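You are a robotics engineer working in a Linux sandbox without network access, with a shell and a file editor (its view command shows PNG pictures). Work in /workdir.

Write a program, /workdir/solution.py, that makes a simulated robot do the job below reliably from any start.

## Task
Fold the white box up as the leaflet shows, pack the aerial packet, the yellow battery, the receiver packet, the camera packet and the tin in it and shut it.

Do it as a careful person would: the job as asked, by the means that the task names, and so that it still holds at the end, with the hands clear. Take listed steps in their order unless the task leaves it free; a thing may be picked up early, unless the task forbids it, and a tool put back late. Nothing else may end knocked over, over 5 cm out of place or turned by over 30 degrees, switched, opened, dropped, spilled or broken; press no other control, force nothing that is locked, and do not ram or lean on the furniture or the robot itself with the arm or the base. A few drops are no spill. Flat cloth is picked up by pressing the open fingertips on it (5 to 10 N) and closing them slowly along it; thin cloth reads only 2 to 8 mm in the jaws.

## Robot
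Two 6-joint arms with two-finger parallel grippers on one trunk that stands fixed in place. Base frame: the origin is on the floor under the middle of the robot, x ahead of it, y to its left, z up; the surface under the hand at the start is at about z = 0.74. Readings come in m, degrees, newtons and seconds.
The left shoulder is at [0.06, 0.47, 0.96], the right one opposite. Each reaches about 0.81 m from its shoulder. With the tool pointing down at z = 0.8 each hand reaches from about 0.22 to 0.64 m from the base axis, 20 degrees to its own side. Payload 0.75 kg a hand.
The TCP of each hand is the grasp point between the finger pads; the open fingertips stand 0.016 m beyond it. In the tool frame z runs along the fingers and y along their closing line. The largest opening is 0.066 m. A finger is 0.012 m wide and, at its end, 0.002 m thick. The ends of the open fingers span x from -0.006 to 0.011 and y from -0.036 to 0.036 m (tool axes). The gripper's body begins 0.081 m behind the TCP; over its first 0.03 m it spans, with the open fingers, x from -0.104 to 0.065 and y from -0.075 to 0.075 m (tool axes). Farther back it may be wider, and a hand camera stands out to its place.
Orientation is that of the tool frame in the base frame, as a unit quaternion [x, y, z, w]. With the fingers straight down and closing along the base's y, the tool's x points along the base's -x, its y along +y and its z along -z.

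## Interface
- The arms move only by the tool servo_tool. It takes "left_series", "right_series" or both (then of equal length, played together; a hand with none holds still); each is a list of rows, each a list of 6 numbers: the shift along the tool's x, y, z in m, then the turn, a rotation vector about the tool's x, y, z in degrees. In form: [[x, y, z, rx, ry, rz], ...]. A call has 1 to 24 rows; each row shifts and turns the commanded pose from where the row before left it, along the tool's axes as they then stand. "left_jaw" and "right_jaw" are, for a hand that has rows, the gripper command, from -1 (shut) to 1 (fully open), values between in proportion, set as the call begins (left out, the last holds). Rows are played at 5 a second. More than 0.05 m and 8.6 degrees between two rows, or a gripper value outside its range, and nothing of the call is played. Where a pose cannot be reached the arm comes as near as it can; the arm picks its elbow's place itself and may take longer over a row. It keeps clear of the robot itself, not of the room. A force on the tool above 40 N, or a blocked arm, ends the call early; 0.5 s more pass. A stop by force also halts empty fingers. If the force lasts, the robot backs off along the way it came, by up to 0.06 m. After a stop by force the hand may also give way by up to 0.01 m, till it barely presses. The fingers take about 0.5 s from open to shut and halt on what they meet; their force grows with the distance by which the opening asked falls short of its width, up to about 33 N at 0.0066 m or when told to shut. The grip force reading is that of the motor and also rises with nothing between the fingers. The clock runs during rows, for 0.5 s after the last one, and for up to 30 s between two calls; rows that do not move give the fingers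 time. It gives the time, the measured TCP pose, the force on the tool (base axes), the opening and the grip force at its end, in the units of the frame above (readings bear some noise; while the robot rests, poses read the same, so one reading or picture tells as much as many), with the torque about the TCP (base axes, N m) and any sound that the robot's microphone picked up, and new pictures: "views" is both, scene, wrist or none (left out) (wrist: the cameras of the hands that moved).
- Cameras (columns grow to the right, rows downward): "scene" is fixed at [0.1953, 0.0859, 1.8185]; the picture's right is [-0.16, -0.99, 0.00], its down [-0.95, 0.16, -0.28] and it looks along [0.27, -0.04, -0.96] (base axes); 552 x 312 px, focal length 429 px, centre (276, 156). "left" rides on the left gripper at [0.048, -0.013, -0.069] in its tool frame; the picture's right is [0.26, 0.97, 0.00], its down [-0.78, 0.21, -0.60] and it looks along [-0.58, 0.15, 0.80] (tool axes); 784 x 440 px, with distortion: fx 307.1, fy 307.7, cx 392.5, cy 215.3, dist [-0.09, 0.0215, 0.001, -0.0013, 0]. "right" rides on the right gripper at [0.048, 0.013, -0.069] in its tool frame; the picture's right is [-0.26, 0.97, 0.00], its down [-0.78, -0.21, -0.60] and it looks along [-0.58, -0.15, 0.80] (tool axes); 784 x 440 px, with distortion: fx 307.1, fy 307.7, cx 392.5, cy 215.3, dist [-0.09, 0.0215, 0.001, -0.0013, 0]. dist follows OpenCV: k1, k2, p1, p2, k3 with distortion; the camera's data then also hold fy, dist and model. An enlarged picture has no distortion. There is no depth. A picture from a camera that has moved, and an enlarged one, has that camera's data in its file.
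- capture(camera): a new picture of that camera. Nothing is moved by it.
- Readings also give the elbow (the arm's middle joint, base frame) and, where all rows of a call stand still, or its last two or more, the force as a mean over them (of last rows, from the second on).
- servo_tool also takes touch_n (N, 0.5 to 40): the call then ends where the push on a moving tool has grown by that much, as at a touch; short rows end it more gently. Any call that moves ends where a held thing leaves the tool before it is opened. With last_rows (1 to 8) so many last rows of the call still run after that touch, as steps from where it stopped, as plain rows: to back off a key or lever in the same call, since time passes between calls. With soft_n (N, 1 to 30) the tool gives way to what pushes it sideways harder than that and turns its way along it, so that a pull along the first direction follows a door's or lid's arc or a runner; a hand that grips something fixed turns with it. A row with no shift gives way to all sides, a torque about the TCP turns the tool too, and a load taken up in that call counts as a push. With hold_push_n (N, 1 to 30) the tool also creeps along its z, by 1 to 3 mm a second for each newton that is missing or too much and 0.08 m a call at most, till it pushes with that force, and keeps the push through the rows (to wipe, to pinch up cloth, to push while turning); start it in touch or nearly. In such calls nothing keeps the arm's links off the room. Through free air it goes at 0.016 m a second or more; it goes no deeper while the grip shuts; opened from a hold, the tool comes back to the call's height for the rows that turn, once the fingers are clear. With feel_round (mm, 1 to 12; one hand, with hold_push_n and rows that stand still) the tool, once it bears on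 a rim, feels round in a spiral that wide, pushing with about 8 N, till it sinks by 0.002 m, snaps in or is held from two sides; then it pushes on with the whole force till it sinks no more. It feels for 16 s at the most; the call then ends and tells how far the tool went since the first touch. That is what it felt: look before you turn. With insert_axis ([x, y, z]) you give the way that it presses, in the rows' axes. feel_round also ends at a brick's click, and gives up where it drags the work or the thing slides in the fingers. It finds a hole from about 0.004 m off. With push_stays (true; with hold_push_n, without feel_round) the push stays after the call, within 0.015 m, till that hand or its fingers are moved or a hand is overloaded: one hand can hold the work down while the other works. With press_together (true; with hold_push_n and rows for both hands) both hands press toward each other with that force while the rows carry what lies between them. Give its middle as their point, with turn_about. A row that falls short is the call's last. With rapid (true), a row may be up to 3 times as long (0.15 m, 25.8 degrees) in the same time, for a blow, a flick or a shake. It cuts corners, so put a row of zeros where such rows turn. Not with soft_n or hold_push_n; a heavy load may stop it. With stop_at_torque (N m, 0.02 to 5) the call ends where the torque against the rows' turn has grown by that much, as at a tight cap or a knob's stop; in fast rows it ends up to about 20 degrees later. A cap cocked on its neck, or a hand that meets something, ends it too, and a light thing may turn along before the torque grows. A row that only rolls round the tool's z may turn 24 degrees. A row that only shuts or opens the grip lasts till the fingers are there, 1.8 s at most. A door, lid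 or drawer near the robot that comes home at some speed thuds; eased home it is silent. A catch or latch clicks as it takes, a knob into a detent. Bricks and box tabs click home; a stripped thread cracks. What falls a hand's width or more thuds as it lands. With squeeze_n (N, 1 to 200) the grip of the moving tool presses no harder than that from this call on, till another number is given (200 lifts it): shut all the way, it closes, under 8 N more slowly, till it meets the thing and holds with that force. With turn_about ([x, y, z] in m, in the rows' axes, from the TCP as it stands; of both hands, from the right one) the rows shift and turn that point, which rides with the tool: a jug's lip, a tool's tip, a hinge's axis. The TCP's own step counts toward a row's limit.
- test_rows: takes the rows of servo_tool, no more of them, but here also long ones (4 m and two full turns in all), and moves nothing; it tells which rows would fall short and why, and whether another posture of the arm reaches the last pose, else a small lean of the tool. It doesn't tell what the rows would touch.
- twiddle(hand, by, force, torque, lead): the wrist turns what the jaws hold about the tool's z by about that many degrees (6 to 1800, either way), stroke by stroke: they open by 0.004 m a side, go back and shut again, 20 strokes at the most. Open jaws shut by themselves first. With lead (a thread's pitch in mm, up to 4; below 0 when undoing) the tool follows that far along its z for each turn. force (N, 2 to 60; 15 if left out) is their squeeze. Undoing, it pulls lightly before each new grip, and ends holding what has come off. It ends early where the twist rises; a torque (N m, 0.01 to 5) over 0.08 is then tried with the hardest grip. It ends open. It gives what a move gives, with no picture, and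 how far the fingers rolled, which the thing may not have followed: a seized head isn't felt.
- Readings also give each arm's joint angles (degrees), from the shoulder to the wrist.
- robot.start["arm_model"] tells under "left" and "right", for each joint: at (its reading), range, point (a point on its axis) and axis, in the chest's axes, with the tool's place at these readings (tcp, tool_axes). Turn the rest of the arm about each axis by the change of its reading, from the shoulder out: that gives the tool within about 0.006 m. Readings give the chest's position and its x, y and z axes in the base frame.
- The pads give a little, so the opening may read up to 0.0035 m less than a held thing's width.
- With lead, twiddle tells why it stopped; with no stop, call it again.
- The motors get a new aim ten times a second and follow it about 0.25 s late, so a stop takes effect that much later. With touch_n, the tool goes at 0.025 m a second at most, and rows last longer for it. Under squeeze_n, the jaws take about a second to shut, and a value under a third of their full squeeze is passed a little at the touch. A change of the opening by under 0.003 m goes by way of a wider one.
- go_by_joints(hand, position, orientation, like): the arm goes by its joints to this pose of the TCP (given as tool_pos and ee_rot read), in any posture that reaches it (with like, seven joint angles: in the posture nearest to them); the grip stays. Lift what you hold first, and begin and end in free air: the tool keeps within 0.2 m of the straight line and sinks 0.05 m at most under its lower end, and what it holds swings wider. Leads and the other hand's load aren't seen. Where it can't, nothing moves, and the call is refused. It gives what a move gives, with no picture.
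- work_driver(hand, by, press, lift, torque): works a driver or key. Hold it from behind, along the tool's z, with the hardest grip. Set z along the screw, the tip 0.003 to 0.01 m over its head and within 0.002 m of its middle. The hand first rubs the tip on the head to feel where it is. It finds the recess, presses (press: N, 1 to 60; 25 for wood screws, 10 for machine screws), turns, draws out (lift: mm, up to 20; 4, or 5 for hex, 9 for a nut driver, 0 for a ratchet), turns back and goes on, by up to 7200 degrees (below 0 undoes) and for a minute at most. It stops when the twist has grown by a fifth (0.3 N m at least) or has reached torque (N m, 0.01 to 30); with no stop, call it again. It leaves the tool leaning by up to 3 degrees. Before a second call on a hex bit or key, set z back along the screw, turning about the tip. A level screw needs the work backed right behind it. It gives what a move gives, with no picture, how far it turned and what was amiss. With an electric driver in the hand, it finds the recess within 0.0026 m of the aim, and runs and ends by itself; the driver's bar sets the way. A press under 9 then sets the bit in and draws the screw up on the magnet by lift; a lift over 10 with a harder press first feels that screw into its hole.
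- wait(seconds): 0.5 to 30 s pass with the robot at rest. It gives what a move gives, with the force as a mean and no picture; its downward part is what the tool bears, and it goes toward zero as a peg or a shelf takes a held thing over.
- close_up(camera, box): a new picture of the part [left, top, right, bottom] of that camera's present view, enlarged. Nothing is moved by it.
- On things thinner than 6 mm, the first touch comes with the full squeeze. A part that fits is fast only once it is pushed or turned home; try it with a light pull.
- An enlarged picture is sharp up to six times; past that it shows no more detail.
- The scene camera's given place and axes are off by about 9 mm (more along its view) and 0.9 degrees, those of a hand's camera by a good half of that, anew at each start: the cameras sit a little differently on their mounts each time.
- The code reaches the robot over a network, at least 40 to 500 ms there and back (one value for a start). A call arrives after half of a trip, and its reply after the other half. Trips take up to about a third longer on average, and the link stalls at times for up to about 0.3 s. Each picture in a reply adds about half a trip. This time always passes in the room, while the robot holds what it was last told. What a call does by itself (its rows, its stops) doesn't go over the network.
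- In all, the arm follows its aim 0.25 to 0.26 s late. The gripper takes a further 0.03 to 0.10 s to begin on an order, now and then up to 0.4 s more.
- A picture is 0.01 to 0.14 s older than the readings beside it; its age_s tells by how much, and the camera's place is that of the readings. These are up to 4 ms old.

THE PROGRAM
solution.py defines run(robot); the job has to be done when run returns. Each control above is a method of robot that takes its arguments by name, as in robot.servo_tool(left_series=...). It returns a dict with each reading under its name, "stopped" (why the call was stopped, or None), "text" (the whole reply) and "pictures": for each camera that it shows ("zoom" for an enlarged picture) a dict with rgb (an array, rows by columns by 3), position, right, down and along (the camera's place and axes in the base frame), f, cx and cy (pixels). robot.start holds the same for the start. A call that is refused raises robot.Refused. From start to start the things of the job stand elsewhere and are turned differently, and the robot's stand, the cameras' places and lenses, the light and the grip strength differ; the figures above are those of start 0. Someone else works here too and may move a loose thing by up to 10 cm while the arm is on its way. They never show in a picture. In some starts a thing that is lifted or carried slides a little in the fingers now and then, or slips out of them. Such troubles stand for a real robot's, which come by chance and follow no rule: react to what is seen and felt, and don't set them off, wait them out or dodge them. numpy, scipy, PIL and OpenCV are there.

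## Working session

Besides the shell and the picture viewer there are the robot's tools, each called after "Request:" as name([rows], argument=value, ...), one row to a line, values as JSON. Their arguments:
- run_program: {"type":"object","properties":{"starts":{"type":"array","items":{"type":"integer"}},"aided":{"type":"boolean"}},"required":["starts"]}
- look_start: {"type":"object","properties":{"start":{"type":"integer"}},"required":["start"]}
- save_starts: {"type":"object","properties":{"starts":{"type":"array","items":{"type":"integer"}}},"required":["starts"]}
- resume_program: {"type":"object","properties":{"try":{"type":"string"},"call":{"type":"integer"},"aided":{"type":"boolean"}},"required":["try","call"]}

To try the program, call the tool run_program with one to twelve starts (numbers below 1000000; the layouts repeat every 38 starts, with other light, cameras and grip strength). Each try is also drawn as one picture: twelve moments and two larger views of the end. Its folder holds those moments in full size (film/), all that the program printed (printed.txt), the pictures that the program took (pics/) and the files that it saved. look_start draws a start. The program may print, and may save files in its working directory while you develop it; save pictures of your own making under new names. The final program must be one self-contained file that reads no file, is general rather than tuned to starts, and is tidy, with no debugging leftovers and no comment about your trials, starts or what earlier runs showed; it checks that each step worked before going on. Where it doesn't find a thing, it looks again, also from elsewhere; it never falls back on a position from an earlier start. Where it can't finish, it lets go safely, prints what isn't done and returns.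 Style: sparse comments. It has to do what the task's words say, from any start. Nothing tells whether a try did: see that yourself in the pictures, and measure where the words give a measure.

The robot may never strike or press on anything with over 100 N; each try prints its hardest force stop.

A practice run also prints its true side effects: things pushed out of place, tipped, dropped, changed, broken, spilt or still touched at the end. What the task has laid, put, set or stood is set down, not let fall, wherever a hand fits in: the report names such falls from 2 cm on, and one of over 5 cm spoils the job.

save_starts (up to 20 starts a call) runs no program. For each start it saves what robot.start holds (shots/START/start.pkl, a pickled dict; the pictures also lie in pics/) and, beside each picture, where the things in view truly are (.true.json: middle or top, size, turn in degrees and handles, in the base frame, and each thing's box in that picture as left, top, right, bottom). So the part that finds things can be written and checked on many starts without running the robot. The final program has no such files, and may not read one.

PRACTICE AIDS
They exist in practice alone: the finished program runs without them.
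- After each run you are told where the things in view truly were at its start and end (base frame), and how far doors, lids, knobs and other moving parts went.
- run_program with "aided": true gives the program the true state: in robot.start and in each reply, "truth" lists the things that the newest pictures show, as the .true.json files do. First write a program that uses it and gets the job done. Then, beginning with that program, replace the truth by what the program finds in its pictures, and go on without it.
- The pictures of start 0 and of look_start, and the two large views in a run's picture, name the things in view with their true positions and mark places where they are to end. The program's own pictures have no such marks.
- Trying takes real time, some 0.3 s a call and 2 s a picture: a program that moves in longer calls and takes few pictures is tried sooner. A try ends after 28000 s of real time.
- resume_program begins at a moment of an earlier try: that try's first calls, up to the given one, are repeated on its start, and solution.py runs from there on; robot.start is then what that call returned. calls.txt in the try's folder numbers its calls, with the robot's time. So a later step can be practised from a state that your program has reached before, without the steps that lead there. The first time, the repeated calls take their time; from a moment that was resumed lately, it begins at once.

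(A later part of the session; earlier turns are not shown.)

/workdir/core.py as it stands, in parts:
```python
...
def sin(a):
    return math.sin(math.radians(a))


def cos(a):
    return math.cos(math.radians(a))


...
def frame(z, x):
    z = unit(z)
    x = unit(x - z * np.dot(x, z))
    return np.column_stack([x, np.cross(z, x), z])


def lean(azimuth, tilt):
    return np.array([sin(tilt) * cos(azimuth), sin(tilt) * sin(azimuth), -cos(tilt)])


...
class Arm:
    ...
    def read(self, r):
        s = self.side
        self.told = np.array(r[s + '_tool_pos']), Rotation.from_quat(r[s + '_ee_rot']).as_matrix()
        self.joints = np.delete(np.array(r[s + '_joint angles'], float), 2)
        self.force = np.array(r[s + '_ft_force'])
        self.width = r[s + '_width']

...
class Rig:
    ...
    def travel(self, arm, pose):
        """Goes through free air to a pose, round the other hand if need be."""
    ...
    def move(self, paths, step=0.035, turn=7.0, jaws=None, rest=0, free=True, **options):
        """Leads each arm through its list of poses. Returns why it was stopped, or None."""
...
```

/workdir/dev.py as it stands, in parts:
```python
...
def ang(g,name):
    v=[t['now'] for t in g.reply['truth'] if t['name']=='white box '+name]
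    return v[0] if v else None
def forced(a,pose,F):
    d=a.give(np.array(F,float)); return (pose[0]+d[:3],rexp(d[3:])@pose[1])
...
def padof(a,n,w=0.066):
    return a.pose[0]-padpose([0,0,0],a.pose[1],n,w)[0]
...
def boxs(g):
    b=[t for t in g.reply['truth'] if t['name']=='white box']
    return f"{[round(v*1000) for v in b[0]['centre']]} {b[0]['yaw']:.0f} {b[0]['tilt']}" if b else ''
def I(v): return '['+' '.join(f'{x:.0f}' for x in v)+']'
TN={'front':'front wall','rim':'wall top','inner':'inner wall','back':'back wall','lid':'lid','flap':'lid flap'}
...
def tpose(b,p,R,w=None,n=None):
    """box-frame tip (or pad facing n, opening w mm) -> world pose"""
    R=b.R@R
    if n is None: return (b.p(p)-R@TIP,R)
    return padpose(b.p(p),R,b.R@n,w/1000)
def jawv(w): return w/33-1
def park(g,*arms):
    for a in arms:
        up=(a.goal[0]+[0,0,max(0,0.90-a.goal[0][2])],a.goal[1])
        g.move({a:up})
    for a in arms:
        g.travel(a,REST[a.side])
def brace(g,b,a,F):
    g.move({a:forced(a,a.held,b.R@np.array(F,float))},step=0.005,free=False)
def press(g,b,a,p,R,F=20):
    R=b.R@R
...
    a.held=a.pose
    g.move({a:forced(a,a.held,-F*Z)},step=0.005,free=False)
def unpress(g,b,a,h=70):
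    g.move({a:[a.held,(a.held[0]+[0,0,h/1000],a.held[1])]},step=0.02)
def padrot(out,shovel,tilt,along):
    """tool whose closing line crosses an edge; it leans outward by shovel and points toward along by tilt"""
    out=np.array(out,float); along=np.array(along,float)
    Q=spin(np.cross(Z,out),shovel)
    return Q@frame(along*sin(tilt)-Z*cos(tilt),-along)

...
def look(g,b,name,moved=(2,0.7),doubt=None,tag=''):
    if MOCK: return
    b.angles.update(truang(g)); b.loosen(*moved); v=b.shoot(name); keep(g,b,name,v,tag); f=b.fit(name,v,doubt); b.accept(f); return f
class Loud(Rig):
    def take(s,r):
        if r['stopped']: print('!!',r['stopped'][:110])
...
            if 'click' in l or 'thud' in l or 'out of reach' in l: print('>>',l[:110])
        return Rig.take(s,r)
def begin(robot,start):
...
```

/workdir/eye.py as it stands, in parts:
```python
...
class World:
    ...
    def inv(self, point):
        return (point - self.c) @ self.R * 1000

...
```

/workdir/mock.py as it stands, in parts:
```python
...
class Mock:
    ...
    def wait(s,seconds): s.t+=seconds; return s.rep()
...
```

```bash
cd /workdir && cat box.py eye.py
```

```text
from core import *

# ---------------------------------------------------------------- the box
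# Its frame: origin under the middle of the floor, y toward the lid, z up; millimetres.

CARD = 3.0
X, Y, Z = np.eye(3)


def both(half):
    return half + [(-x, y) for x, y in half[::-1]]


def blank():
    """Each panel: its parent, a point of its crease, its outward direction and its outline in the flat."""
    panels = {
        'floor': (None, None, None, both([(101.5, -81.7), (101.5, 81.6)])),
        'front': ('floor', (0, -81.7), -Y, both([(103.1, -81.7), (103.1, -129.6)])),
        'rim': ('front', (0, -129.6), -Y, both([(99, -129.6), (98.6, -136.5)])),
        'inner': ('rim', (0, -136.5), -Y, both([(98.6, -136.5), (96, -182.7), (73.4, -182.7), (71.5, -185.6),
                                                (40.5, -185.6), (38.7, -182.7)])),
        'back': ('floor', (0, 81.6), Y, both([(101.9, 81.6), (101.9, 129.6)])),
        'lid': ('back', (0, 129.6), Y, both([(97.9, 129.6), (97.9, 282.6)])),
        'flap': ('lid', (0, 282.6), Y, both([(92.7, 282.6), (80.8, 322.8)]))}
    for s, name in ((-1, 'near'), (1, 'far')):
        for part, parent, crease, out, outline in (
                ('side', 'floor', (101.5, 0), s * X, [(101.5, -78.3), (149.7, -78.3), (149.7, 78.3), (101.5, 78.3)]),
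                ('front ear', name + ' side', (0, -78.3), -Y,
                 [(105.1, -78.3), (105.1, -138.4), (138, -138.4), (147.8, -118.5), (147.8, -78.3)]),
                ('back ear', name + ' side', (0, 78.3), Y,
                 [(105.1, 78.3), (105.1, 133.7), (138, 133.7), (147.8, 113.6), (147.8, 78.3)]),
                ('wing', 'lid', (97.1, 0), s * X, [(97.1, 136.6), (105.6, 138), (113.1, 142.6), (120.8, 151.2),
                                                  (129.1, 164.1), (137.4, 180.1), (137.4, 260.8), (97.1, 276.6)])):
            panels[name + ' ' + part] = (parent, (s * crease[0], crease[1]), out, [(s * x, y) for x, y in outline])
    return panels


PANELS = blank()


def spin(axis, angle):
    return rexp(unit(axis) * math.radians(angle))


def panel_frame(name, angles):
    """Turn and shift that take a panel from the flat blank to its folded place."""
    parent, crease, out, _ = PANELS[name]
    if parent is None:
        return np.eye(3), np.zeros(3)
    R, p = panel_frame(parent, angles)
    Q = spin(np.cross(out, Z), angles[name])
    pivot = np.array([*crease, CARD / 2])
    return R @ Q, p + R @ (pivot - Q @ pivot)
from box import *

# ---------------------------------------------------------------- seeing

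class View:
    """A picture and its lens."""

    def __init__(self, picture):
        self.rgb = picture['rgb']
        self.soft = cv2.GaussianBlur(self.rgb.astype(np.float32), (0, 0), 0.7)
        self.focal = np.array([picture['f'], picture.get('fy', picture['f'])])
        self.centre = np.array([picture['cx'], picture['cy']]) - 0.5
        self.dist = np.array(picture.get('dist', np.zeros(5)), float)
        axes = np.array([picture['right'], picture['down'], picture['along']], float).T
        self.pose = np.array(picture['position'], float), Rotation.from_matrix(axes).as_matrix()

    def project(self, points, pose):
        d = (points - pose[0]) @ pose[1]
        x, y = np.moveaxis(d[..., :2] / np.maximum(d[..., 2:], 1e-3), -1, 0)
        k1, k2, p1, p2, _ = self.dist
        r = np.minimum(x * x + y * y, 4)
        g = 1 + k1 * r + k2 * r * r
        bent = np.stack([x * g + 2 * p1 * x * y + p2 * (r + 2 * x * x), y * g + p1 * (r + 2 * y * y) + 2 * p2 * x * y], -1)
        return self.centre + self.focal * bent

    def rays(self, pixels, pose):
        K = np.array([[self.focal[0], 0, self.centre[0]], [0, self.focal[1], self.centre[1]], [0, 0, 1]])
        flat = cv2.undistortPoints(np.asarray(pixels, float).reshape(-1, 1, 2), K, self.dist)[:, 0]
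        return np.c_[flat, np.ones(len(flat))] @ pose[1].T

    def inside(self, pixels, margin=4):
        return ((pixels > margin) & (pixels < np.array(self.rgb.shape[1::-1]) - 1 - margin)).all(-1)

    def across(self, points, along, out, pose):
        """Pixels of edge points, the unit normals there, and how a point's shift moves it along its normal."""
        uv = self.project(points, pose)
        slopes = np.stack([self.project(points + 0.05 * e, pose) - uv for e in np.eye(3)], -1) / 0.05
        t = np.einsum('nij,nj->ni', slopes, along)
        n = np.c_[t[:, 1], -t[:, 0]] / (np.linalg.norm(t, axis=1)[:, None] + 1e-9)
        n *= np.sign(np.einsum('ni,nij,nj->n', n, slopes, out))[:, None]
        return uv, n, np.einsum('ni,nij->nj', n, slopes)

    def profiles(self, uv, n, reach):
        at = (uv[:, None] + np.arange(-reach, reach + 1)[None, :, None] * n[:, None]).astype(np.float32)
        return cv2.remap(self.soft, at[..., 0], at[..., 1], cv2.INTER_LINEAR, borderMode=cv2.BORDER_REPLICATE)


def peak(score, slope):
    """Per row: the best column, refined on the slope and counted from the middle, and its score."""
    i = np.arange(len(score))
    k = np.clip(score.argmax(1), 2, score.shape[1] - 3)
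    k = k - 1 + np.stack([slope[i, k + d] for d in (-1, 0, 1)], 1).argmax(1)
    a, b, c = (slope[i, k + d] for d in (-1, 0, 1))
    return k - score.shape[1] // 2 + np.clip(0.5 * (a - c) / np.minimum(a - 2 * b + c, -1e-6), -1, 1), score.max(1)


def solve(J, miss, weight, prior, offset):
    """One step of weighted least squares against a prior's precision; also the covariance that is left."""
    cover = np.linalg.inv(J.T @ (J * weight[:, None]) + prior)
    return cover @ (J.T @ (weight * miss) - prior @ offset), cover


def find_mount(view, side, width):
    """The hand camera's pose in the tool frame (mm), from the outline of the fingers; None if they do not show."""
    s = SIGN[side]
    given = np.array([47.8, 12.7 * s, -68.8]), frame([-0.5767, -0.1532 * s, 0.8025], np.array([-0.2562 * s, 0.9666, 0]))
    points, along, out = [], [], []
    for y in (-1, 1):
        for start, way, length, normal in (((-0.4, 0, 15.8), (1, 0, 0), 7, Z), ((-2.6, 0.2, 13.8), (-0.37, 0.1, -1), 20, -X),
                                           ((8.9, 3.4, 11.8), (0.2, 0.455, -1), 18, X)):
            way = np.array(way) * [1, y, 1]
            points += [np.multiply(start, [1, y, 1]) + [0, y * width * 500, 0] + t * way for t in np.linspace(0, length, 8)]
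            along += [way] * 8
            out += [normal] * 8
    points, along, out = np.array(points), np.array(along), np.array(out)
    best, prior = (42, None), np.diag(np.array([5, 4, 6, 0.003, 0.003, 0.005]) ** -2)
    for guess in ((0, 0, 0), (6, 0, 0), (-6, 0, 0), (0, 0, 8), (0, 0, -8)):
        x = np.r_[guess, 0.0, 0, 0]
        for reach in (35, 25, 15, 10, 6, 4, 4):
            pose = given[0] + x[:3], rexp(x[3:]) @ given[1]
            uv, n, g = view.across(points, along, out, pose)
            grey = view.profiles(uv, n, reach + 2).mean(2)
            miss, score = peak(np.log((grey[:, 4:] + 12) / (grey[:, :-4] + 12)), grey[:, 3:-1] - grey[:, 1:-3])
            J, loose = np.c_[-g, np.cross(g, points - pose[0])], max(0.4, reach / 4 - 1)
            x += solve(J, miss, (score > 0.3) / (loose ** 2 + miss ** 2), prior, x)[0]
        hits = ((score > 0.3) & (abs(miss) < 0.8)).sum()
        best = max(best, (hits, (given[0] + x[:3], rexp(x[3:]) @ given[1])), key=lambda c: c[0])
    return best[1]


def cut_edges():
    """Points along the blank's cut edges: panel number, place, direction and outward normal."""
    shapes = {name: np.array(panel[3], np.float32) for name, panel in PANELS.items()}
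    rows = []
    for i, (name, shape) in enumerate(shapes.items()):
        joined = [shapes[k] for k in PANELS if PANELS[k][0] == name or PANELS[name][0] == k]
        for a, b in zip(shape.astype(float), np.roll(shape, -1, 0).astype(float)):
            length = np.linalg.norm(b - a)
            t = (b - a) / length
            n = np.array([t[1], -t[0]])
            n *= -cv2.pointPolygonTest(shape, tuple((a + b) / 2 + 0.5 * n), False)
            count = int(length / 5)
            for k in range(count if length > 8 else 0):
                p = a + t * (2 + (length - 4) * (k + 0.5) / count)
                if all(cv2.pointPolygonTest(other, tuple(p + 0.5 * n), True) < -0.7 for other in joined):
                    rows.append([i, *p, 0, *t, 0, *n, 0])
    rows += [[0, s * x, y, 0, 1, 0, 0, 0, out, 0] for s in (-1, 1) for x in range(42, 72, 7) for y, out in ((-77.7, 1), (-73, -1))]
    rows += [[0, s * x, -75.3, 0, 0, 1, 0, s * out, 0, 0] for s in (-1, 1) for x, out in ((37.6, 1), (74.4, -1))]
    rows = np.array(rows)
    return rows[:, 0].astype(int), rows[:, 1:4], rows[:, 4:7], rows[:, 7:]


NAMES = list(PANELS)
EDGES = cut_edges()


def carried(name):
    """The panels that turn with this one."""
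    return [name] + [k for child in NAMES if PANELS[child][0] == name for k in carried(child)]


def outline_masks():
    masks = np.zeros((len(NAMES), 540, 320), np.uint8)
    for mask, name in zip(masks, NAMES):
        cv2.fillPoly(mask, [np.round(np.array(PANELS[name][3]) + [160, 200]).astype(np.int32)], 1)
    return masks


MASKS = outline_masks()


def hidden(points, eye, frames, owner=None):
    """Which points lie behind a panel, seen from the eye."""
    covered = np.zeros(len(points), bool)
    for i, (R, p) in enumerate(frames):
        a, b = (eye - p) @ R, (points - p) @ R
        for face in (0.2, CARD - 0.2):
            t = (face - a[2]) / (b[:, 2] - a[2] + 1e-9)
            hit = np.clip(np.round(a[:2] + t[:, None] * (b[:, :2] - a[:2]) + [160, 200]), 0, [319, 539]).astype(int)
            covered |= (t > 0) & (t < 0.995) & (MASKS[i, hit[:, 1], hit[:, 0]] > 0) & (owner != i)
    return covered


class Fit:
    """Fits the box's edges, where white card meets brown, to a picture.

    place(x) is the camera's pose in the box frame after a change x of some unknowns, whose covariance is cover;
    doubt gives the spread of each crease angle that is to be found as well."""

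    def __init__(self, view, place, cover, angles, doubt):
        self.view, self.angles, self.free = view, dict(angles), list(doubt)
        n = len(cover)
        before = np.diag(np.r_[np.zeros(n), np.square([doubt[k] for k in self.free])])
        before[:n, :n] = cover
        prior, x = np.linalg.inv(before), np.zeros(len(before))
        self.pose = place(x[:n])
        moves = np.array([np.r_[p - self.pose[0], rlog(R @ self.pose[1].T)] for p, R in map(place, np.eye(n) * 0.01)]).T / 0.01
        for scale in (1, 1, 0.7, 0.5, 0.3, 0.2, 0.1, 0.05, 0, 0):
            J = self.predict(moves)
            loose = np.hypot(np.minimum(scale * np.sqrt(((J @ before) * J).sum(1)), 20), 1.5)
            miss, found = self.measure(loose)
            step = np.zeros(len(x))
            for _ in range(4):
                step, after = solve(J, miss, 0.3 * found / ((0.45 * loose) ** 2 + (miss - J @ step) ** 2), prior, x)
            x += step
            self.pose = place(x[:n])
            self.angles.update({k: angles[k] + v for k, v in zip(self.free, x[n:])})
        self.hits = found & (abs(miss - J @ step) < 1.5)
        self.change, self.cover = x[:n], after[:n, :n]
        self.spread = dict(zip(self.free, np.sqrt(np.diag(after)[n:])))

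    def predict(self, moves):
        """Finds the edge points that show, and how they move across their edges with the unknowns."""
        frames = [panel_frame(name, self.angles) for name in NAMES]
        owner, flat, along, out = EDGES
        R, p = (np.array([f[k] for f in frames])[owner] for k in (0, 1))
        points = np.einsum('nij,nj->ni', R, flat) + p
        facing = ((self.pose[0] - points) * R[:, :, 2]).sum(1) - CARD / 2
        points += CARD * (facing > 0)[:, None] * R[:, :, 2]
        sight = points - self.pose[0]
        far = np.linalg.norm(sight, axis=1)
        shown = (sight @ self.pose[1][:, 2] > 0.45 * far) & (abs(facing) > 0.12 * far)
        shown &= self.view.inside(self.view.project(points, self.pose)) & ~hidden(points, self.pose[0], frames, owner)
        if not shown.any():
            raise Trouble('the box is not in view')
        points, self.owner = points[shown], owner[shown]
        along, out = (np.einsum('nij,nj->ni', R[shown], v[shown]) for v in (along, out))
        self.pixels, self.normals, g = self.view.across(points, along, out, self.pose)
        J = [np.c_[-g, np.cross(g, points - self.pose[0])] @ moves]
        for name in self.free:
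            R, p = frames[NAMES.index(name)]
            axis, pivot = R @ np.cross(PANELS[name][2], Z), R @ [*PANELS[name][1], CARD / 2] + p
            member = np.isin(self.owner, [NAMES.index(k) for k in carried(name)])
            J.append(np.radians((np.cross(axis, points - pivot) * g).sum(1) * member)[:, None])
        return np.hstack(J)

    def measure(self, loose):
        reach = int(2.2 * loose.max()) + 1
        v = self.view.profiles(self.pixels, self.normals, reach + 3) + 6
        blue, brown = v[..., 2], np.log(v[..., 0] / v[..., 2])
        outer = np.maximum(brown[:, 6:], brown[:, 5:-1])
        slope = (blue[:, 2:-4] - blue[:, 4:-2]) / (blue[:, :-6] + blue[:, 6:])
        edge = (outer - brown[:, :-6] > 0.2) & (blue[:, :-6] > 45) & (blue[:, :-6] > 1.25 * blue[:, 5:-1]) & (v[:, 5:-1, 0] > 40)
        near = np.exp(-0.125 * (np.arange(-reach, reach + 1) / loose[:, None]) ** 2)
        miss, score = peak(np.where(edge & (near > 0.5), np.minimum(slope, 0.25), 0) * near, slope)
        return miss, score > 0.05


class World:
    """What is known of the arms' joint offsets, the scene camera's offsets and the box's place and angles."""

    PARTS = {'left': slice(0, 6), 'right': slice(6, 12), 'scene': slice(12, 18), 'box': slice(18, 21)}

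    def __init__(self, rig):
        self.rig = rig
        self.state = np.zeros(21)
        self.cover = np.diag(np.square([0.7, 0.7, 0.7, 2.5, 2, 2.5] * 2 + [6, 6, 10, 0.7, 0.7, 0.7] + [1, 1, 1]))
        self.angles = dict.fromkeys(NAMES, 0.0)
        self.mounts = {}

    @property
    def c(self):
        return np.r_[self.state[18:20] / 1000, TABLE]

    @property
    def R(self):
        return rz(self.state[20])

    def p(self, point):
        return self.c + self.R @ np.asarray(point, float) / 1000

    def inv(self, point):
        return (point - self.c) @ self.R * 1000

    def loosen(self, shift, turn):
        """The box may have moved by about so many millimetres and degrees."""
        self.cover[18:, 18:] += np.diag(np.square([shift, shift, turn]))

    def camera(self, name, view, state):
        """A camera's pose in the base frame, in millimetres."""
        own = state[self.PARTS[name]]
        if name == 'scene':
            return view.pose[0] * 1000 + own[:3], rexp(np.radians(own[3:])) @ view.pose[1]
        p, R = forward(name, view.joints + own)
        mount = self.mounts[name]
        return p * 1000 + R @ mount[0], R @ mount[1]

    def shoot(self, name):
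        self.rig.take(self.rig.robot.wait(seconds=0.6))
        view = View(self.rig.robot.capture(camera=name)['pictures'][name])
        if name in SIGN:
            view.joints = self.rig.arms[name].joints
        return view

    def fit(self, name, view, doubt=None, angles=None):
        def place(x):
            state = self.state + x[:21]
            p, R = self.camera(name, view, state)
            turn = rz(state[20]).T
            return turn @ (p + x[21:24] - [*state[18:20], TABLE * 1000]), turn @ rexp(np.radians(x[24:])) @ R

        cover = np.diag(np.square([0] * 21 + ([0.7] * 3 + [0.25] * 3 if name in SIGN else [0.1] * 3 + [0.02] * 3)))
        cover[:21, :21] = self.cover
        return Fit(view, place, cover, {**self.angles, **(angles or {})}, doubt or {})

    def accept(self, fit):
        self.state, self.cover, self.angles = self.state + fit.change[:21], fit.cover[:21, :21], fit.angles
        for side, arm in self.rig.arms.items():
            arm.correct(self.state[self.PARTS[side]])
```

```bash
cd /workdir && cat dev.py e20.py go.sh mk.sh pr.sh
```

```text
import pickle,os
np.set_printoptions(precision=1,suppress=True,linewidth=170)
def tipof(a): return a.pose[0]+a.pose[1]@TIP
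def at(p,R,y=0.0): return (np.array(p,float)-R@(TIP+[0,y,0]),R)
def ang(g,name):
    v=[t['now'] for t in g.reply['truth'] if t['name']=='white box '+name]
    return v[0] if v else None
def forced(a,pose,F):
    d=a.give(np.array(F,float)); return (pose[0]+d[:3],rexp(d[3:])@pose[1])
def padpose(p,R,n,w=0.066):
    """pose that puts the lowest corner of the pad facing n at p"""
    y=-np.sign(R[:,1]@n)*w/2
    x=0.003+0.005*np.clip(-R[2,0]*10,-1,1)
    return (np.array(p,float)-R@np.array([x,y,0.016]),R)
def padof(a,n,w=0.066):
    return a.pose[0]-padpose([0,0,0],a.pose[1],n,w)[0]
def angs(g): return ' '.join(f"{t['name'][10:].replace('left','N').replace('right','F').replace(' ','_')}={t['now']:.0f}" for t in g.reply['truth'] if 'now' in t and abs(t['now'])>0.4)
def boxs(g):
    b=[t for t in g.reply['truth'] if t['name']=='white box']
    return f"{[round(v*1000) for v in b[0]['centre']]} {b[0]['yaw']:.0f} {b[0]['tilt']}" if b else ''
def I(v): return '['+' '.join(f'{x:.0f}' for x in v)+']'
TN={'front':'front wall','rim':'wall top','inner':'inner wall','back':'back wall','lid':'lid','flap':'lid flap'}
for _a,_b in (('near','left'),('far','right')):
    for _c,_d in (('side','side'),('front ear','front ear'),('back ear','back ear'),('wing','lid wing')): TN[_a+' '+_c]=_b+' '+_d
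def tpose(b,p,R,w=None,n=None):
    """box-frame tip (or pad facing n, opening w mm) -> world pose"""
    R=b.R@R
    if n is None: return (b.p(p)-R@TIP,R)
    return padpose(b.p(p),R,b.R@n,w/1000)
def jawv(w): return w/33-1
def park(g,*arms):
    for a in arms:
        up=(a.goal[0]+[0,0,max(0,0.90-a.goal[0][2])],a.goal[1])
        g.move({a:up})
    for a in arms:
        g.travel(a,REST[a.side])
def brace(g,b,a,F):
    g.move({a:forced(a,a.held,b.R@np.array(F,float))},step=0.005,free=False)
def press(g,b,a,p,R,F=20):
    R=b.R@R
    g.move({a:[at(b.p([p[0],p[1],70]),R),at(b.p([p[0],p[1],12]),R)]},jaws={a:-1})
    g.move({a:forced(a,at(b.p([p[0],p[1],3]),R),-4*Z)},step=0.004,free=False)
    a.held=a.pose
    g.move({a:forced(a,a.held,-F*Z)},step=0.005,free=False)
def unpress(g,b,a,h=70):
    g.move({a:[a.held,(a.held[0]+[0,0,h/1000],a.held[1])]},step=0.02)
def padrot(out,shovel,tilt,along):
    """tool whose closing line crosses an edge; it leans outward by shovel and points toward along by tilt"""
    out=np.array(out,float); along=np.array(along,float)
    Q=spin(np.cross(Z,out),shovel)
    return Q@frame(along*sin(tilt)-Z*cos(tilt),-along)

MOCK=not os.getcwd().startswith('/workdir/runs') and os.path.exists('mock.py')
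SHOTS=[]
def truebox(g):
    t=[t for t in g.reply['truth'] if t['name']=='white box'][0]; return np.array([t['centre'][0]*1000,t['centre'][1]*1000,t['yaw']])
def truang(g): return {k:ang(g,v) for k,v in TN.items() if ang(g,v) is not None}
def keep(g,b,name,v,tag):
    SHOTS.append(dict(tag=tag,name=name,view={k:x for k,x in v.__dict__.items() if k!='soft'},state=b.state.copy(),cover=b.cover.copy(),mounts=dict(b.mounts),angles=dict(b.angles),truth=truang(g),box=truebox(g) if any(t['name']=='white box' for t in g.reply['truth']) else None,
        arms={k:(a.joints,a.width) for k,a in g.arms.items()}))
    pickle.dump(SHOTS,open('shots.pkl','wb'))
def look(g,b,name,moved=(2,0.7),doubt=None,tag=''):
    if MOCK: return
    b.angles.update(truang(g)); b.loosen(*moved); v=b.shoot(name); keep(g,b,name,v,tag); f=b.fit(name,v,doubt); b.accept(f); return f
class Loud(Rig):
    def take(s,r):
        if r['stopped']: print('!!',r['stopped'][:110])
        for l in r['text'].split('\n'):
            if 'click' in l or 'thud' in l or 'out of reach' in l: print('>>',l[:110])
        return Rig.take(s,r)
def begin(robot,start):
    g=Loud(robot); b=World(g); b.state[18:]=truebox(g); b.loosen(4,1); path=f'/workdir/cal/{start}.pkl'
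    if MOCK: return g,b
    if os.path.exists(path):
        state,b.cover,b.mounts,off=pickle.load(open(path,'rb')); b.state=np.r_[state[:18],truebox(g)+off]; b.loosen(0.5,0.3)
        for k,a in g.arms.items(): a.correct(b.state[b.PARTS[k]])
        b.angles.update(truang(g)); return g,b
    park(g,*g.arms.values())
    for k,a in g.arms.items():
        e=-SIGN[k]; y=65+e*65
        for p,R in (([-60,y+e*60,80],frame(lean(-90*e,20),e*Y)),([40,y+e*60,70],frame(lean(-90*e,10),e*Y)),([0,y+e*60,130],frame(-Z,-X))):
            g.jump(a,tpose(b,p,R)); v=b.shoot(k)
            if k not in b.mounts: b.mounts[k]=find_mount(v,k,a.width)
            b.accept(b.fit(k,v))
        park(g,a)
    b.accept(b.fit('scene',b.shoot('scene')))
    print('cal',b.state); pickle.dump((b.state,b.cover,b.mounts,b.state[18:]-truebox(g)),open(path,'wb')); return g,b
def seen(g,b,a,doubt,tag=''):
    """true tool pose in the box frame (m) from a picture, without changing the world"""
    if MOCK: return a.pose
    b.angles.update(truang(g)); v=b.shoot(a.side); keep(g,b,a.side,v,tag)
    p,R=b.camera(a.side,v,b.state); p,R=b.R.T@(p-b.c*1000),b.R.T@R
    f=Fit(v,lambda x:(p+x[:3],rexp(np.radians(x[3:]))@R),np.diag([4,4,3,1,1,1.])**2,b.angles,doubt)
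    m=b.mounts[a.side]; R=f.pose[1]@m[1].T; return b.p(f.pose[0]-R@m[0]),b.R@R
def lifttest(g,b,a,crease,out,rho,RR,N,top):
    crease=np.array([*crease,0.0]); out=np.array(out,float)
    def tip(): t=b.inv(padof(a,-b.R@out,a.width))-crease; return np.array([t@out,t[2]])
    def pose(u,z): return tpose(b,crease+u*out+z*Z,RR,66,-out)
    def fp(u,z,fu,fz): return forced(a,pose(u,z),b.R@(fu*out+fz*Z))
    def FF(): F=b.R.T@a.force; return f'({F@out:.0f},{F[2]:.0f})'
    name='left side' if out[0]<0 else 'right side'
    u=rho+4
    g.move({a:[pose(u,40),pose(u,20)]},jaws={a:1}); look(g,b,a.side); g.move({a:pose(u,5)},step=0.005)
    for z in np.arange(3,-6,-1.5):
        g.move({a:pose(u,z)},free=False)
        if a.force[2]>6: break
    z0=tip()[1]
    for i in range(8):
        up=tip()[0]; g.move({a:fp(up-1,z0,-min(3*i+3,N-2),0)},step=0.004,free=False)
        if 3*i+3>=N-2 and up-tip()[0]<0.6: break
    u0=tip()[0]; o=f'N{N} z0 {z0:.1f} at {tip()} {FF()} a={ang(g,name)}|'
    def P(th):
        n=N*np.clip((75-th)/40,0,1); t=1+th/40
        return fp(u0-rho+rho*cos(th),z0+rho*sin(th),-n*cos(th)-t*sin(th),-n*sin(th)+t*cos(th))
    for th in np.arange(6,top+1,4):
        g.move({a:P(th)},step=0.004,free=False); t=tip(); o+=f' {t[1]:.1f}:{ang(g,name)}{FF()}'
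        if np.hypot(t[0]-u0+rho,t[1])<rho-7: break
    t=tip(); g.move({a:[pose(t[0]+3,t[1]+2),pose(u0+8,t[1]+4),pose(u0+5,40)]},step=0.01); print(o,'| set',ang(g,name),boxs(g))
def run(robot):
    g,b=begin(robot,9); L,R=g.arms['left'],g.arms['right']
    RL=frame(lean(-70,42),Y)
    g.travel(L,tpose(b,[0,70,130],RL)); press(g,b,L,[0,15],RL,28)
    for sg,RR in ((-1,padrot(-X,8,12,Y)),(1,padrot(X,0,25,Y))):
        brace(g,b,L,[sg*5,0,-28])
        g.travel(R,tpose(b,[sg*150,-50,110],RR,66,-sg*X))
        for N in (15,10): lifttest(g,b,R,(sg*101.5,-40),sg*X,48.2,RR,N,34)
        g.move({R:tpose(b,[sg*150,-50,110],RR,66,-sg*X)})
    park(g,R); unpress(g,b,L); park(g,L)
#!/bin/bash
# go.sh START files... : build an experiment and dry-run it
n=$1; shift; ./mk.sh core.py box.py eye.py dev.py "$@" && python3 mock.py $n 2>&1 | tail -${T:-8}
#!/bin/bash
# joins the given files into solution.py
cat "$@" | grep -v -E '^from (kin|dev|model|vis|core|box|eye|hand|fold) import' > /workdir/solution.py; python3 -m py_compile /workdir/solution.py
#!/bin/bash
# head of the newest printout (the tool reply shows the tail)
f=$(ls -d runs/* | tail -1)/printed.txt
head -c -1900 $f | cut -c1-${1:-170}
```

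```bash
cd /workdir; cat e15.py; cat mock.py; cat off.py; ls v pics | head -40
```

```text
def sides(g,b):
    L,R=g.arms['left'],g.arms['right']
    RL=frame(lean(-70,38),Y)
    g.jump(L,tpose(b,[0,70,130],RL)); press(g,b,L,[0,20],RL)
    for sg in (-1,1):
        b.update(); RR=frame(lean(78 if sg>0 else 104,45),sg*X)
        g.jump(R,tpose(b,[sg*150,-50,110],RR))
        flip(g,b,R,(sg*101.5,-20),sg*X,48.2,RR,142,'side')
def ear(g,b,a,sg,e):
    b.update(); W=66; n=sg*X
    RR=frame(lean(-90*e,22),e*Y)
    def tip(): return b.inv(padof(a,b.R@n,a.width))
    def s(tag,st=None): print(tag,I(tip()),'F',I(b.R.T@a.force),'w',round(a.width*1000),boxs(g),angs(g),(st or '')[:70])
    def P(x,y,z=20,W=66): return tpose(b,[sg*x,e*y,z],RR,W,n)
    g.jump(a,P(112,112,120)) 
    g.move({a:[P(128,112,70),P(128,112)]},jaws={a:1},step=0.02); s('start')
    s('swept',g.move({a:[P(95,112),P(72,100),P(60,78),P(60,50)]},step=0.01,free=False))
    for w in (45,28,14):
        s('pinch',g.move({a:P(100-w/2+(w-14)*-0.13,50,20,w)},jaws={a:jawv(w)},step=0.004,rest=2,free=False))
    g.take(g.robot.wait(seconds=8))
    g.move({a:P(82,50,20,36)},jaws={a:jawv(36)},rest=2,free=False)
    g.move({a:P(82,65,90,36)},step=0.02); s('free')
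def run(robot):
    g=Rig(robot); b=TB(g); L,R=g.arms['left'],g.arms['right']
    sides(g,b)
    for sg in (1,-1): ear(g,b,R,sg,-1)
    park(g,R); unpress(g,b,L); park(g,L)
"""dry run of solution.py on a purely kinematic stand-in: python3 mock.py START [-v]"""
import types,sys,pickle,json,runpy,io,contextlib
from core import *
SEEN=set()
class Refused(Exception): pass
class Mock:
    Refused=Refused
    def __init__(s,n):
        s.start=pickle.load(open(f'shots/{n}/start.pkl','rb')); s.T=json.load(open(f'shots/{n}/pics/000_scene.true.json'))['things']; s.start['truth']=s.T
        s.a={h:types.SimpleNamespace(pose=Arm(h,s.start).pose,q=Arm(h,s.start).q,width=0.066) for h in SIGN}; s.t=0; s.n=0; s.pics=0
    def rep(s,stopped=None):
        r=dict(s.start); s.n+=1; r['t']=s.t; r['stopped']=stopped; r['text']='t:'
        for h,a in s.a.items():
            r[h+'_tool_pos']=list(a.pose[0]); r[h+'_ee_rot']=list(Rotation.from_matrix(a.pose[1]).as_quat()); r[h+'_joint angles']=list(np.insert(a.q,2,0)); r[h+'_width']=a.width; r[h+'_ft_force']=[0,0,10.0*((a.pose[0]+a.pose[1]@TIP)[2]<TABLE+0.004)]
        return r
    def chk(s,h):
        a=s.a[h]; q=inverse(h,a.pose,a.q); w=[]
        if q is None: w.append('unreachable')
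        else:
            if (q<LIMITS[:,0]+2).any() or (q>LIMITS[:,1]-2).any(): w.append(f'limit {q.round()}')
            if abs(q-a.q).max()>35 and s.servo: w.append(f'singular {q.round()}')
            if q[2]<36: w.append(f'stretched {q[2]:.0f}')
            a.q=q
        B={k:hull(k,x.pose,x.width) for k,x in s.a.items()}; c=clearance(B['left'],B['right'])
        if c<0.008: w.append(f'hands {c*1000:.0f}')
        b=B[h][:8]
        if (b[:,2]-b[:,3]).min()<TABLE+0.003: w.append('table')
        bb=B[h]; d=np.hypot(np.maximum(bb[:,0]-0.175,0),np.maximum(bb[:,2]-0.835,0))-bb[:,3]
        if d.min()<0.006: w.append(f'platform {d.min()*1000:.0f}')
        key=(s.n,h,tuple(x.split()[0] for x in w))
        if w and key not in SEEN: sys.stderr.write(f'  call {s.n} {h} {w}\n')
        SEEN.add(key)
    def servo_tool(s,**k):
        s.servo=True; n=0
        for i in range(24):
            for h,a in s.a.items():
                rows=k.get(h+'_series') or []
                if h+'_jaw' in k: a.width=0.033*(k[h+'_jaw']+1)
                if i<len(rows):
                    n=i+1; r=np.array(rows[i]); assert np.linalg.norm(r[:3])<=0.05 and np.linalg.norm(r[3:])<=8.6
                    a.pose=(a.pose[0]+a.pose[1]@r[:3],a.pose[1]@rexp(np.radians(r[3:]))); s.chk(h)
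                    if 'touch_n' in k and (a.pose[0]+a.pose[1]@TIP)[2]<TABLE+0.002: s.t+=1+.2*n; return s.rep('touch')
        s.t+=.8+.2*n; s.pics+=k.get('views','none')!='none'
        return s.rep()
    def go_by_joints(s,hand,position,orientation,like=None):
        s.servo=False; a=s.a[hand]; a.pose=(np.array(position),Rotation.from_quat(orientation).as_matrix()); a.q=inverse(hand,a.pose) if inverse(hand,a.pose) is not None else a.q; s.chk(hand); s.t+=2; return s.rep()
    def wait(s,seconds): s.t+=seconds; return s.rep()
    def capture(s,camera): s.pics+=1; return s.rep()
    def close_up(s,camera,box): s.pics+=1; r=s.rep(); r['pictures']=dict(r['pictures'],zoom=r['pictures'][camera]); return r
m=Mock(int(sys.argv[1])); f=runpy.run_path('solution.py')['run']
with contextlib.redirect_stdout(sys.stdout if '-v' in sys.argv else io.StringIO()): f(m)
print('mock ok: calls',m.n,'time',round(m.t),'pictures',m.pics)
"""offline helpers"""
import sys,pickle
from eye import *
np.set_printoptions(precision=1,suppress=True,linewidth=190)
FLAT={k:0.0 for k in NAMES}
def draw(f,scale=1):
    o=cv2.resize(f.view.rgb[...,::-1],None,fx=scale,fy=scale,interpolation=cv2.INTER_CUBIC)
    for u,h in zip(f.pixels,f.hits): cv2.circle(o,(int((u[0]+.5)*scale),int((u[1]+.5)*scale)),1+(scale>1),(0,200,0) if h else (0,0,255),-1)
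    return o
def grid(ims,cols,scale=1,name='v/a.png'):
    ims=[cv2.resize(i,None,fx=scale,fy=scale,interpolation=cv2.INTER_AREA) for i in ims]
    while len(ims)%cols: ims.append(ims[0]*0)
    cv2.imwrite(name,np.vstack([np.hstack(ims[i:i+cols]) for i in range(0,len(ims),cols)]))
pics:

v:
a.png
b.png
ortho0.png
```

View /workdir/start0/pics/000_scene.png

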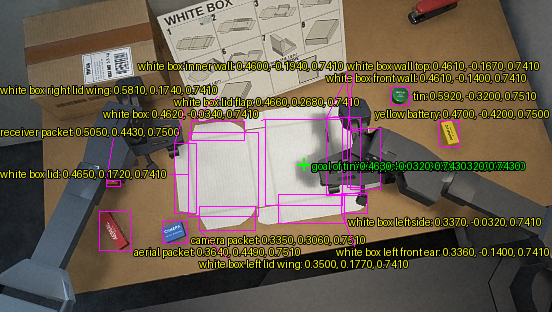

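```bash
cd /workdir && cat > f1.py <<'E'
def flip(g,b,a,name,crease,out,rho,RR,top,N=15,dwell=20,deep=12,stages=(0,1),back=True):
    crease=np.array([*crease,0.0]); out=np.array(out,float)
    def tip(): t=b.inv(padof(a,-b.R@out,a.width))-crease; return np.array([t@out,t[2]])
    def pose(u,z): return tpose(b,crease+u*out+z*Z,RR,66,-out)
    def fp(u,z,fu,fz): return forced(a,pose(u,z),b.R@(fu*out+fz*Z))
    def FF(): F=b.R.T@a.force; return f'({F@out:.0f},{F[2]:.0f})'
    u=rho+4
    g.move({a:[pose(u,40),pose(u,20)]},jaws={a:1}); look(g,b,a.side); g.move({a:pose(u,5)},step=0.005)
    for z in np.arange(3,-6,-1.5):
        g.move({a:pose(u,z)},free=False)
        if a.force[2]>6: break
    z0=tip()[1]; o=f'{name}: z0 {z0:.1f}'
    for stage in stages:
        n0=(N,10)[stage]
        for i in range(8):
            up=tip()[0]; g.move({a:fp(up-1,z0,-min(3*i+3,n0-2),0)},step=0.004,free=False)
            if 3*i+3>=n0-2 and up-tip()[0]<0.6 or tip()[0]<rho-8: break
        u0=tip()[0]; o+=f' at {u0:.1f}{FF()}'
        def P(th):
            n=n0*np.clip((75-th)/40,0,1); t=1+th/40; r=rho-deep*np.clip((th-45)/35,0,1)
            return fp(u0-rho+r*cos(th),z0+r*sin(th),-n*cos(th)-t*sin(th),-n*sin(th)+t*cos(th))
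        if stage==0:
            g.move({a:[P(th) for th in np.arange(6,35,4)]},step=0.004,free=False); t=tip(); o+=f' {I(t)}:{ang(g,TN[name])}{FF()}'
            g.move({a:[pose(t[0]+3,t[1]+2),pose(u0+8,t[1]+2),pose(u0+6,5)]},step=0.01); o+=f' set {ang(g,TN[name])}'
            g.move({a:pose(u0+5,z0+1)},free=False)
        else:
            ths=np.linspace(6,top,20)
            for part in np.array_split(ths,4):
                g.move({a:[P(th) for th in part]},step=0.008,free=False); o+=f' {I(tip())}:{ang(g,TN[name])}{FF()}'
            if dwell: g.take(g.robot.wait(seconds=dwell))
            r=rho-deep
            if back:
                g.move({a:[pose(r*cos(th),r*sin(th)+3) for th in np.arange(top-15,55,-15)]+[pose(r*cos(55)+5,75)]},step=0.012)
    print(o,'| set',ang(g,TN[name]),boxs(g))
def sides(g,b):
    L,R=g.arms['left'],g.arms['right']
    RL=frame(lean(-70,42),Y)
    g.travel(L,tpose(b,[0,70,130],RL)); press(g,b,L,[0,15],RL,28)
    for sg,name in ((-1,'near side'),(1,'far side')):
        RR=padrot(sg*X,8,12,Y)
        brace(g,b,L,[sg*5,0,-28])
        g.travel(R,tpose(b,[sg*150,-50,110],RR,66,-sg*X))
        flip(g,b,R,name,(sg*101.5,-40),sg*X,48.2,RR,140)
        g.move({R:tpose(b,[sg*130,-50,110],RR,66,-sg*X)})
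def ear(g,b,a,sg,e,dwell=8):
    n=sg*X; RR=frame(lean(-90*e,22),e*Y); name=('near','far')[sg>0]+(' front ear',' back ear')[e>0]; o=[name]
    def tip(): return b.inv(padof(a,b.R@n,a.width))
    def s(): o.append(f'{I(tip())}F{I(b.R.T@a.force)}w{a.width*1000:.0f}:{ang(g,TN[name])}/{ang(g,TN[name.split()[0]+" side"])}')
    def P(x,y,z=20,W=66): return tpose(b,[sg*x,e*y,z],RR,W,n)
    g.travel(a,P(112,112,120)) 
    g.move({a:[P(132,112,70),P(132,112)]},jaws={a:1},step=0.02)
    g.move({a:[P(95,112),P(72,100),P(60,78),P(60,50)]},step=0.01,free=False); s()
    for w in (45,28,14):
        g.move({a:P(100-w/2+(w-14)*-0.13,50,20,w)},jaws={a:jawv(w)},step=0.004,rest=2,free=False)
    s(); g.take(g.robot.wait(seconds=dwell))
    g.move({a:P(82,50,20,36)},jaws={a:jawv(36)},rest=2,free=False)
    g.move({a:P(82,65,90,36)},step=0.02); print(*o,'set',ang(g,TN[name]),ang(g,TN[name.split()[0]+" side"]),boxs(g))
E
cat > e21.py <<'E'
def run(robot):
    g,b=begin(robot,9); L,R=g.arms['left'],g.arms['right']
    sides(g,b); brace(g,b,L,[0,0,-20])
    for sg in (1,-1): ear(g,b,R,sg,-1)
    park(g,R); unpress(g,b,L); park(g,L)
E
./go.sh 9 f1.py e21.py
```

```text
  call 15 right ['hands 7']
  call 18 right ['hands 8']
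  call 26 left ['table']
  call 48 left ['table']
  call 59 right ['platform 6']
  call 60 right ['platform -3']
  call 69 left ['table']
mock ok: calls 72 time 191 pictures 0
```

```bash
cd /workdir && python3 - <<'E'
s=open('f1.py').read()
s=s.replace("press(g,b,L,[0,15],RL,28)","press(g,b,L,[0,22],RL,28)")
s=s.replace("""    g.travel(a,P(112,112,120)) 
    g.move({a:[P(132,112,70),P(132,112)]},jaws={a:1},step=0.02)
    g.move({a:[P(95,112),P(72,100),P(60,78),P(60,50)]},step=0.01,free=False); s()""","""    g.travel(a,P(112,112,120,24)) 
    g.move({a:[P(128,112,70,24),P(128,112,20,24)]},jaws={a:jawv(24)},step=0.02)
    g.move({a:P(92,112,20,24)},step=0.01,free=False)
    g.move({a:[P(85,110),P(72,100),P(60,78),P(60,50)]},jaws={a:1},step=0.01,free=False); s()""")
open('f1.py','w').write(s)
E
./go.sh 9 f1.py e21.py
```

```text
  call 3 left ['table']
  call 4 left ['table']
  call 18 right ['hands 7']
  call 26 left ['table']
  call 48 left ['table']
  call 71 left ['table']
mock ok: calls 74 time 194 pictures 0
```

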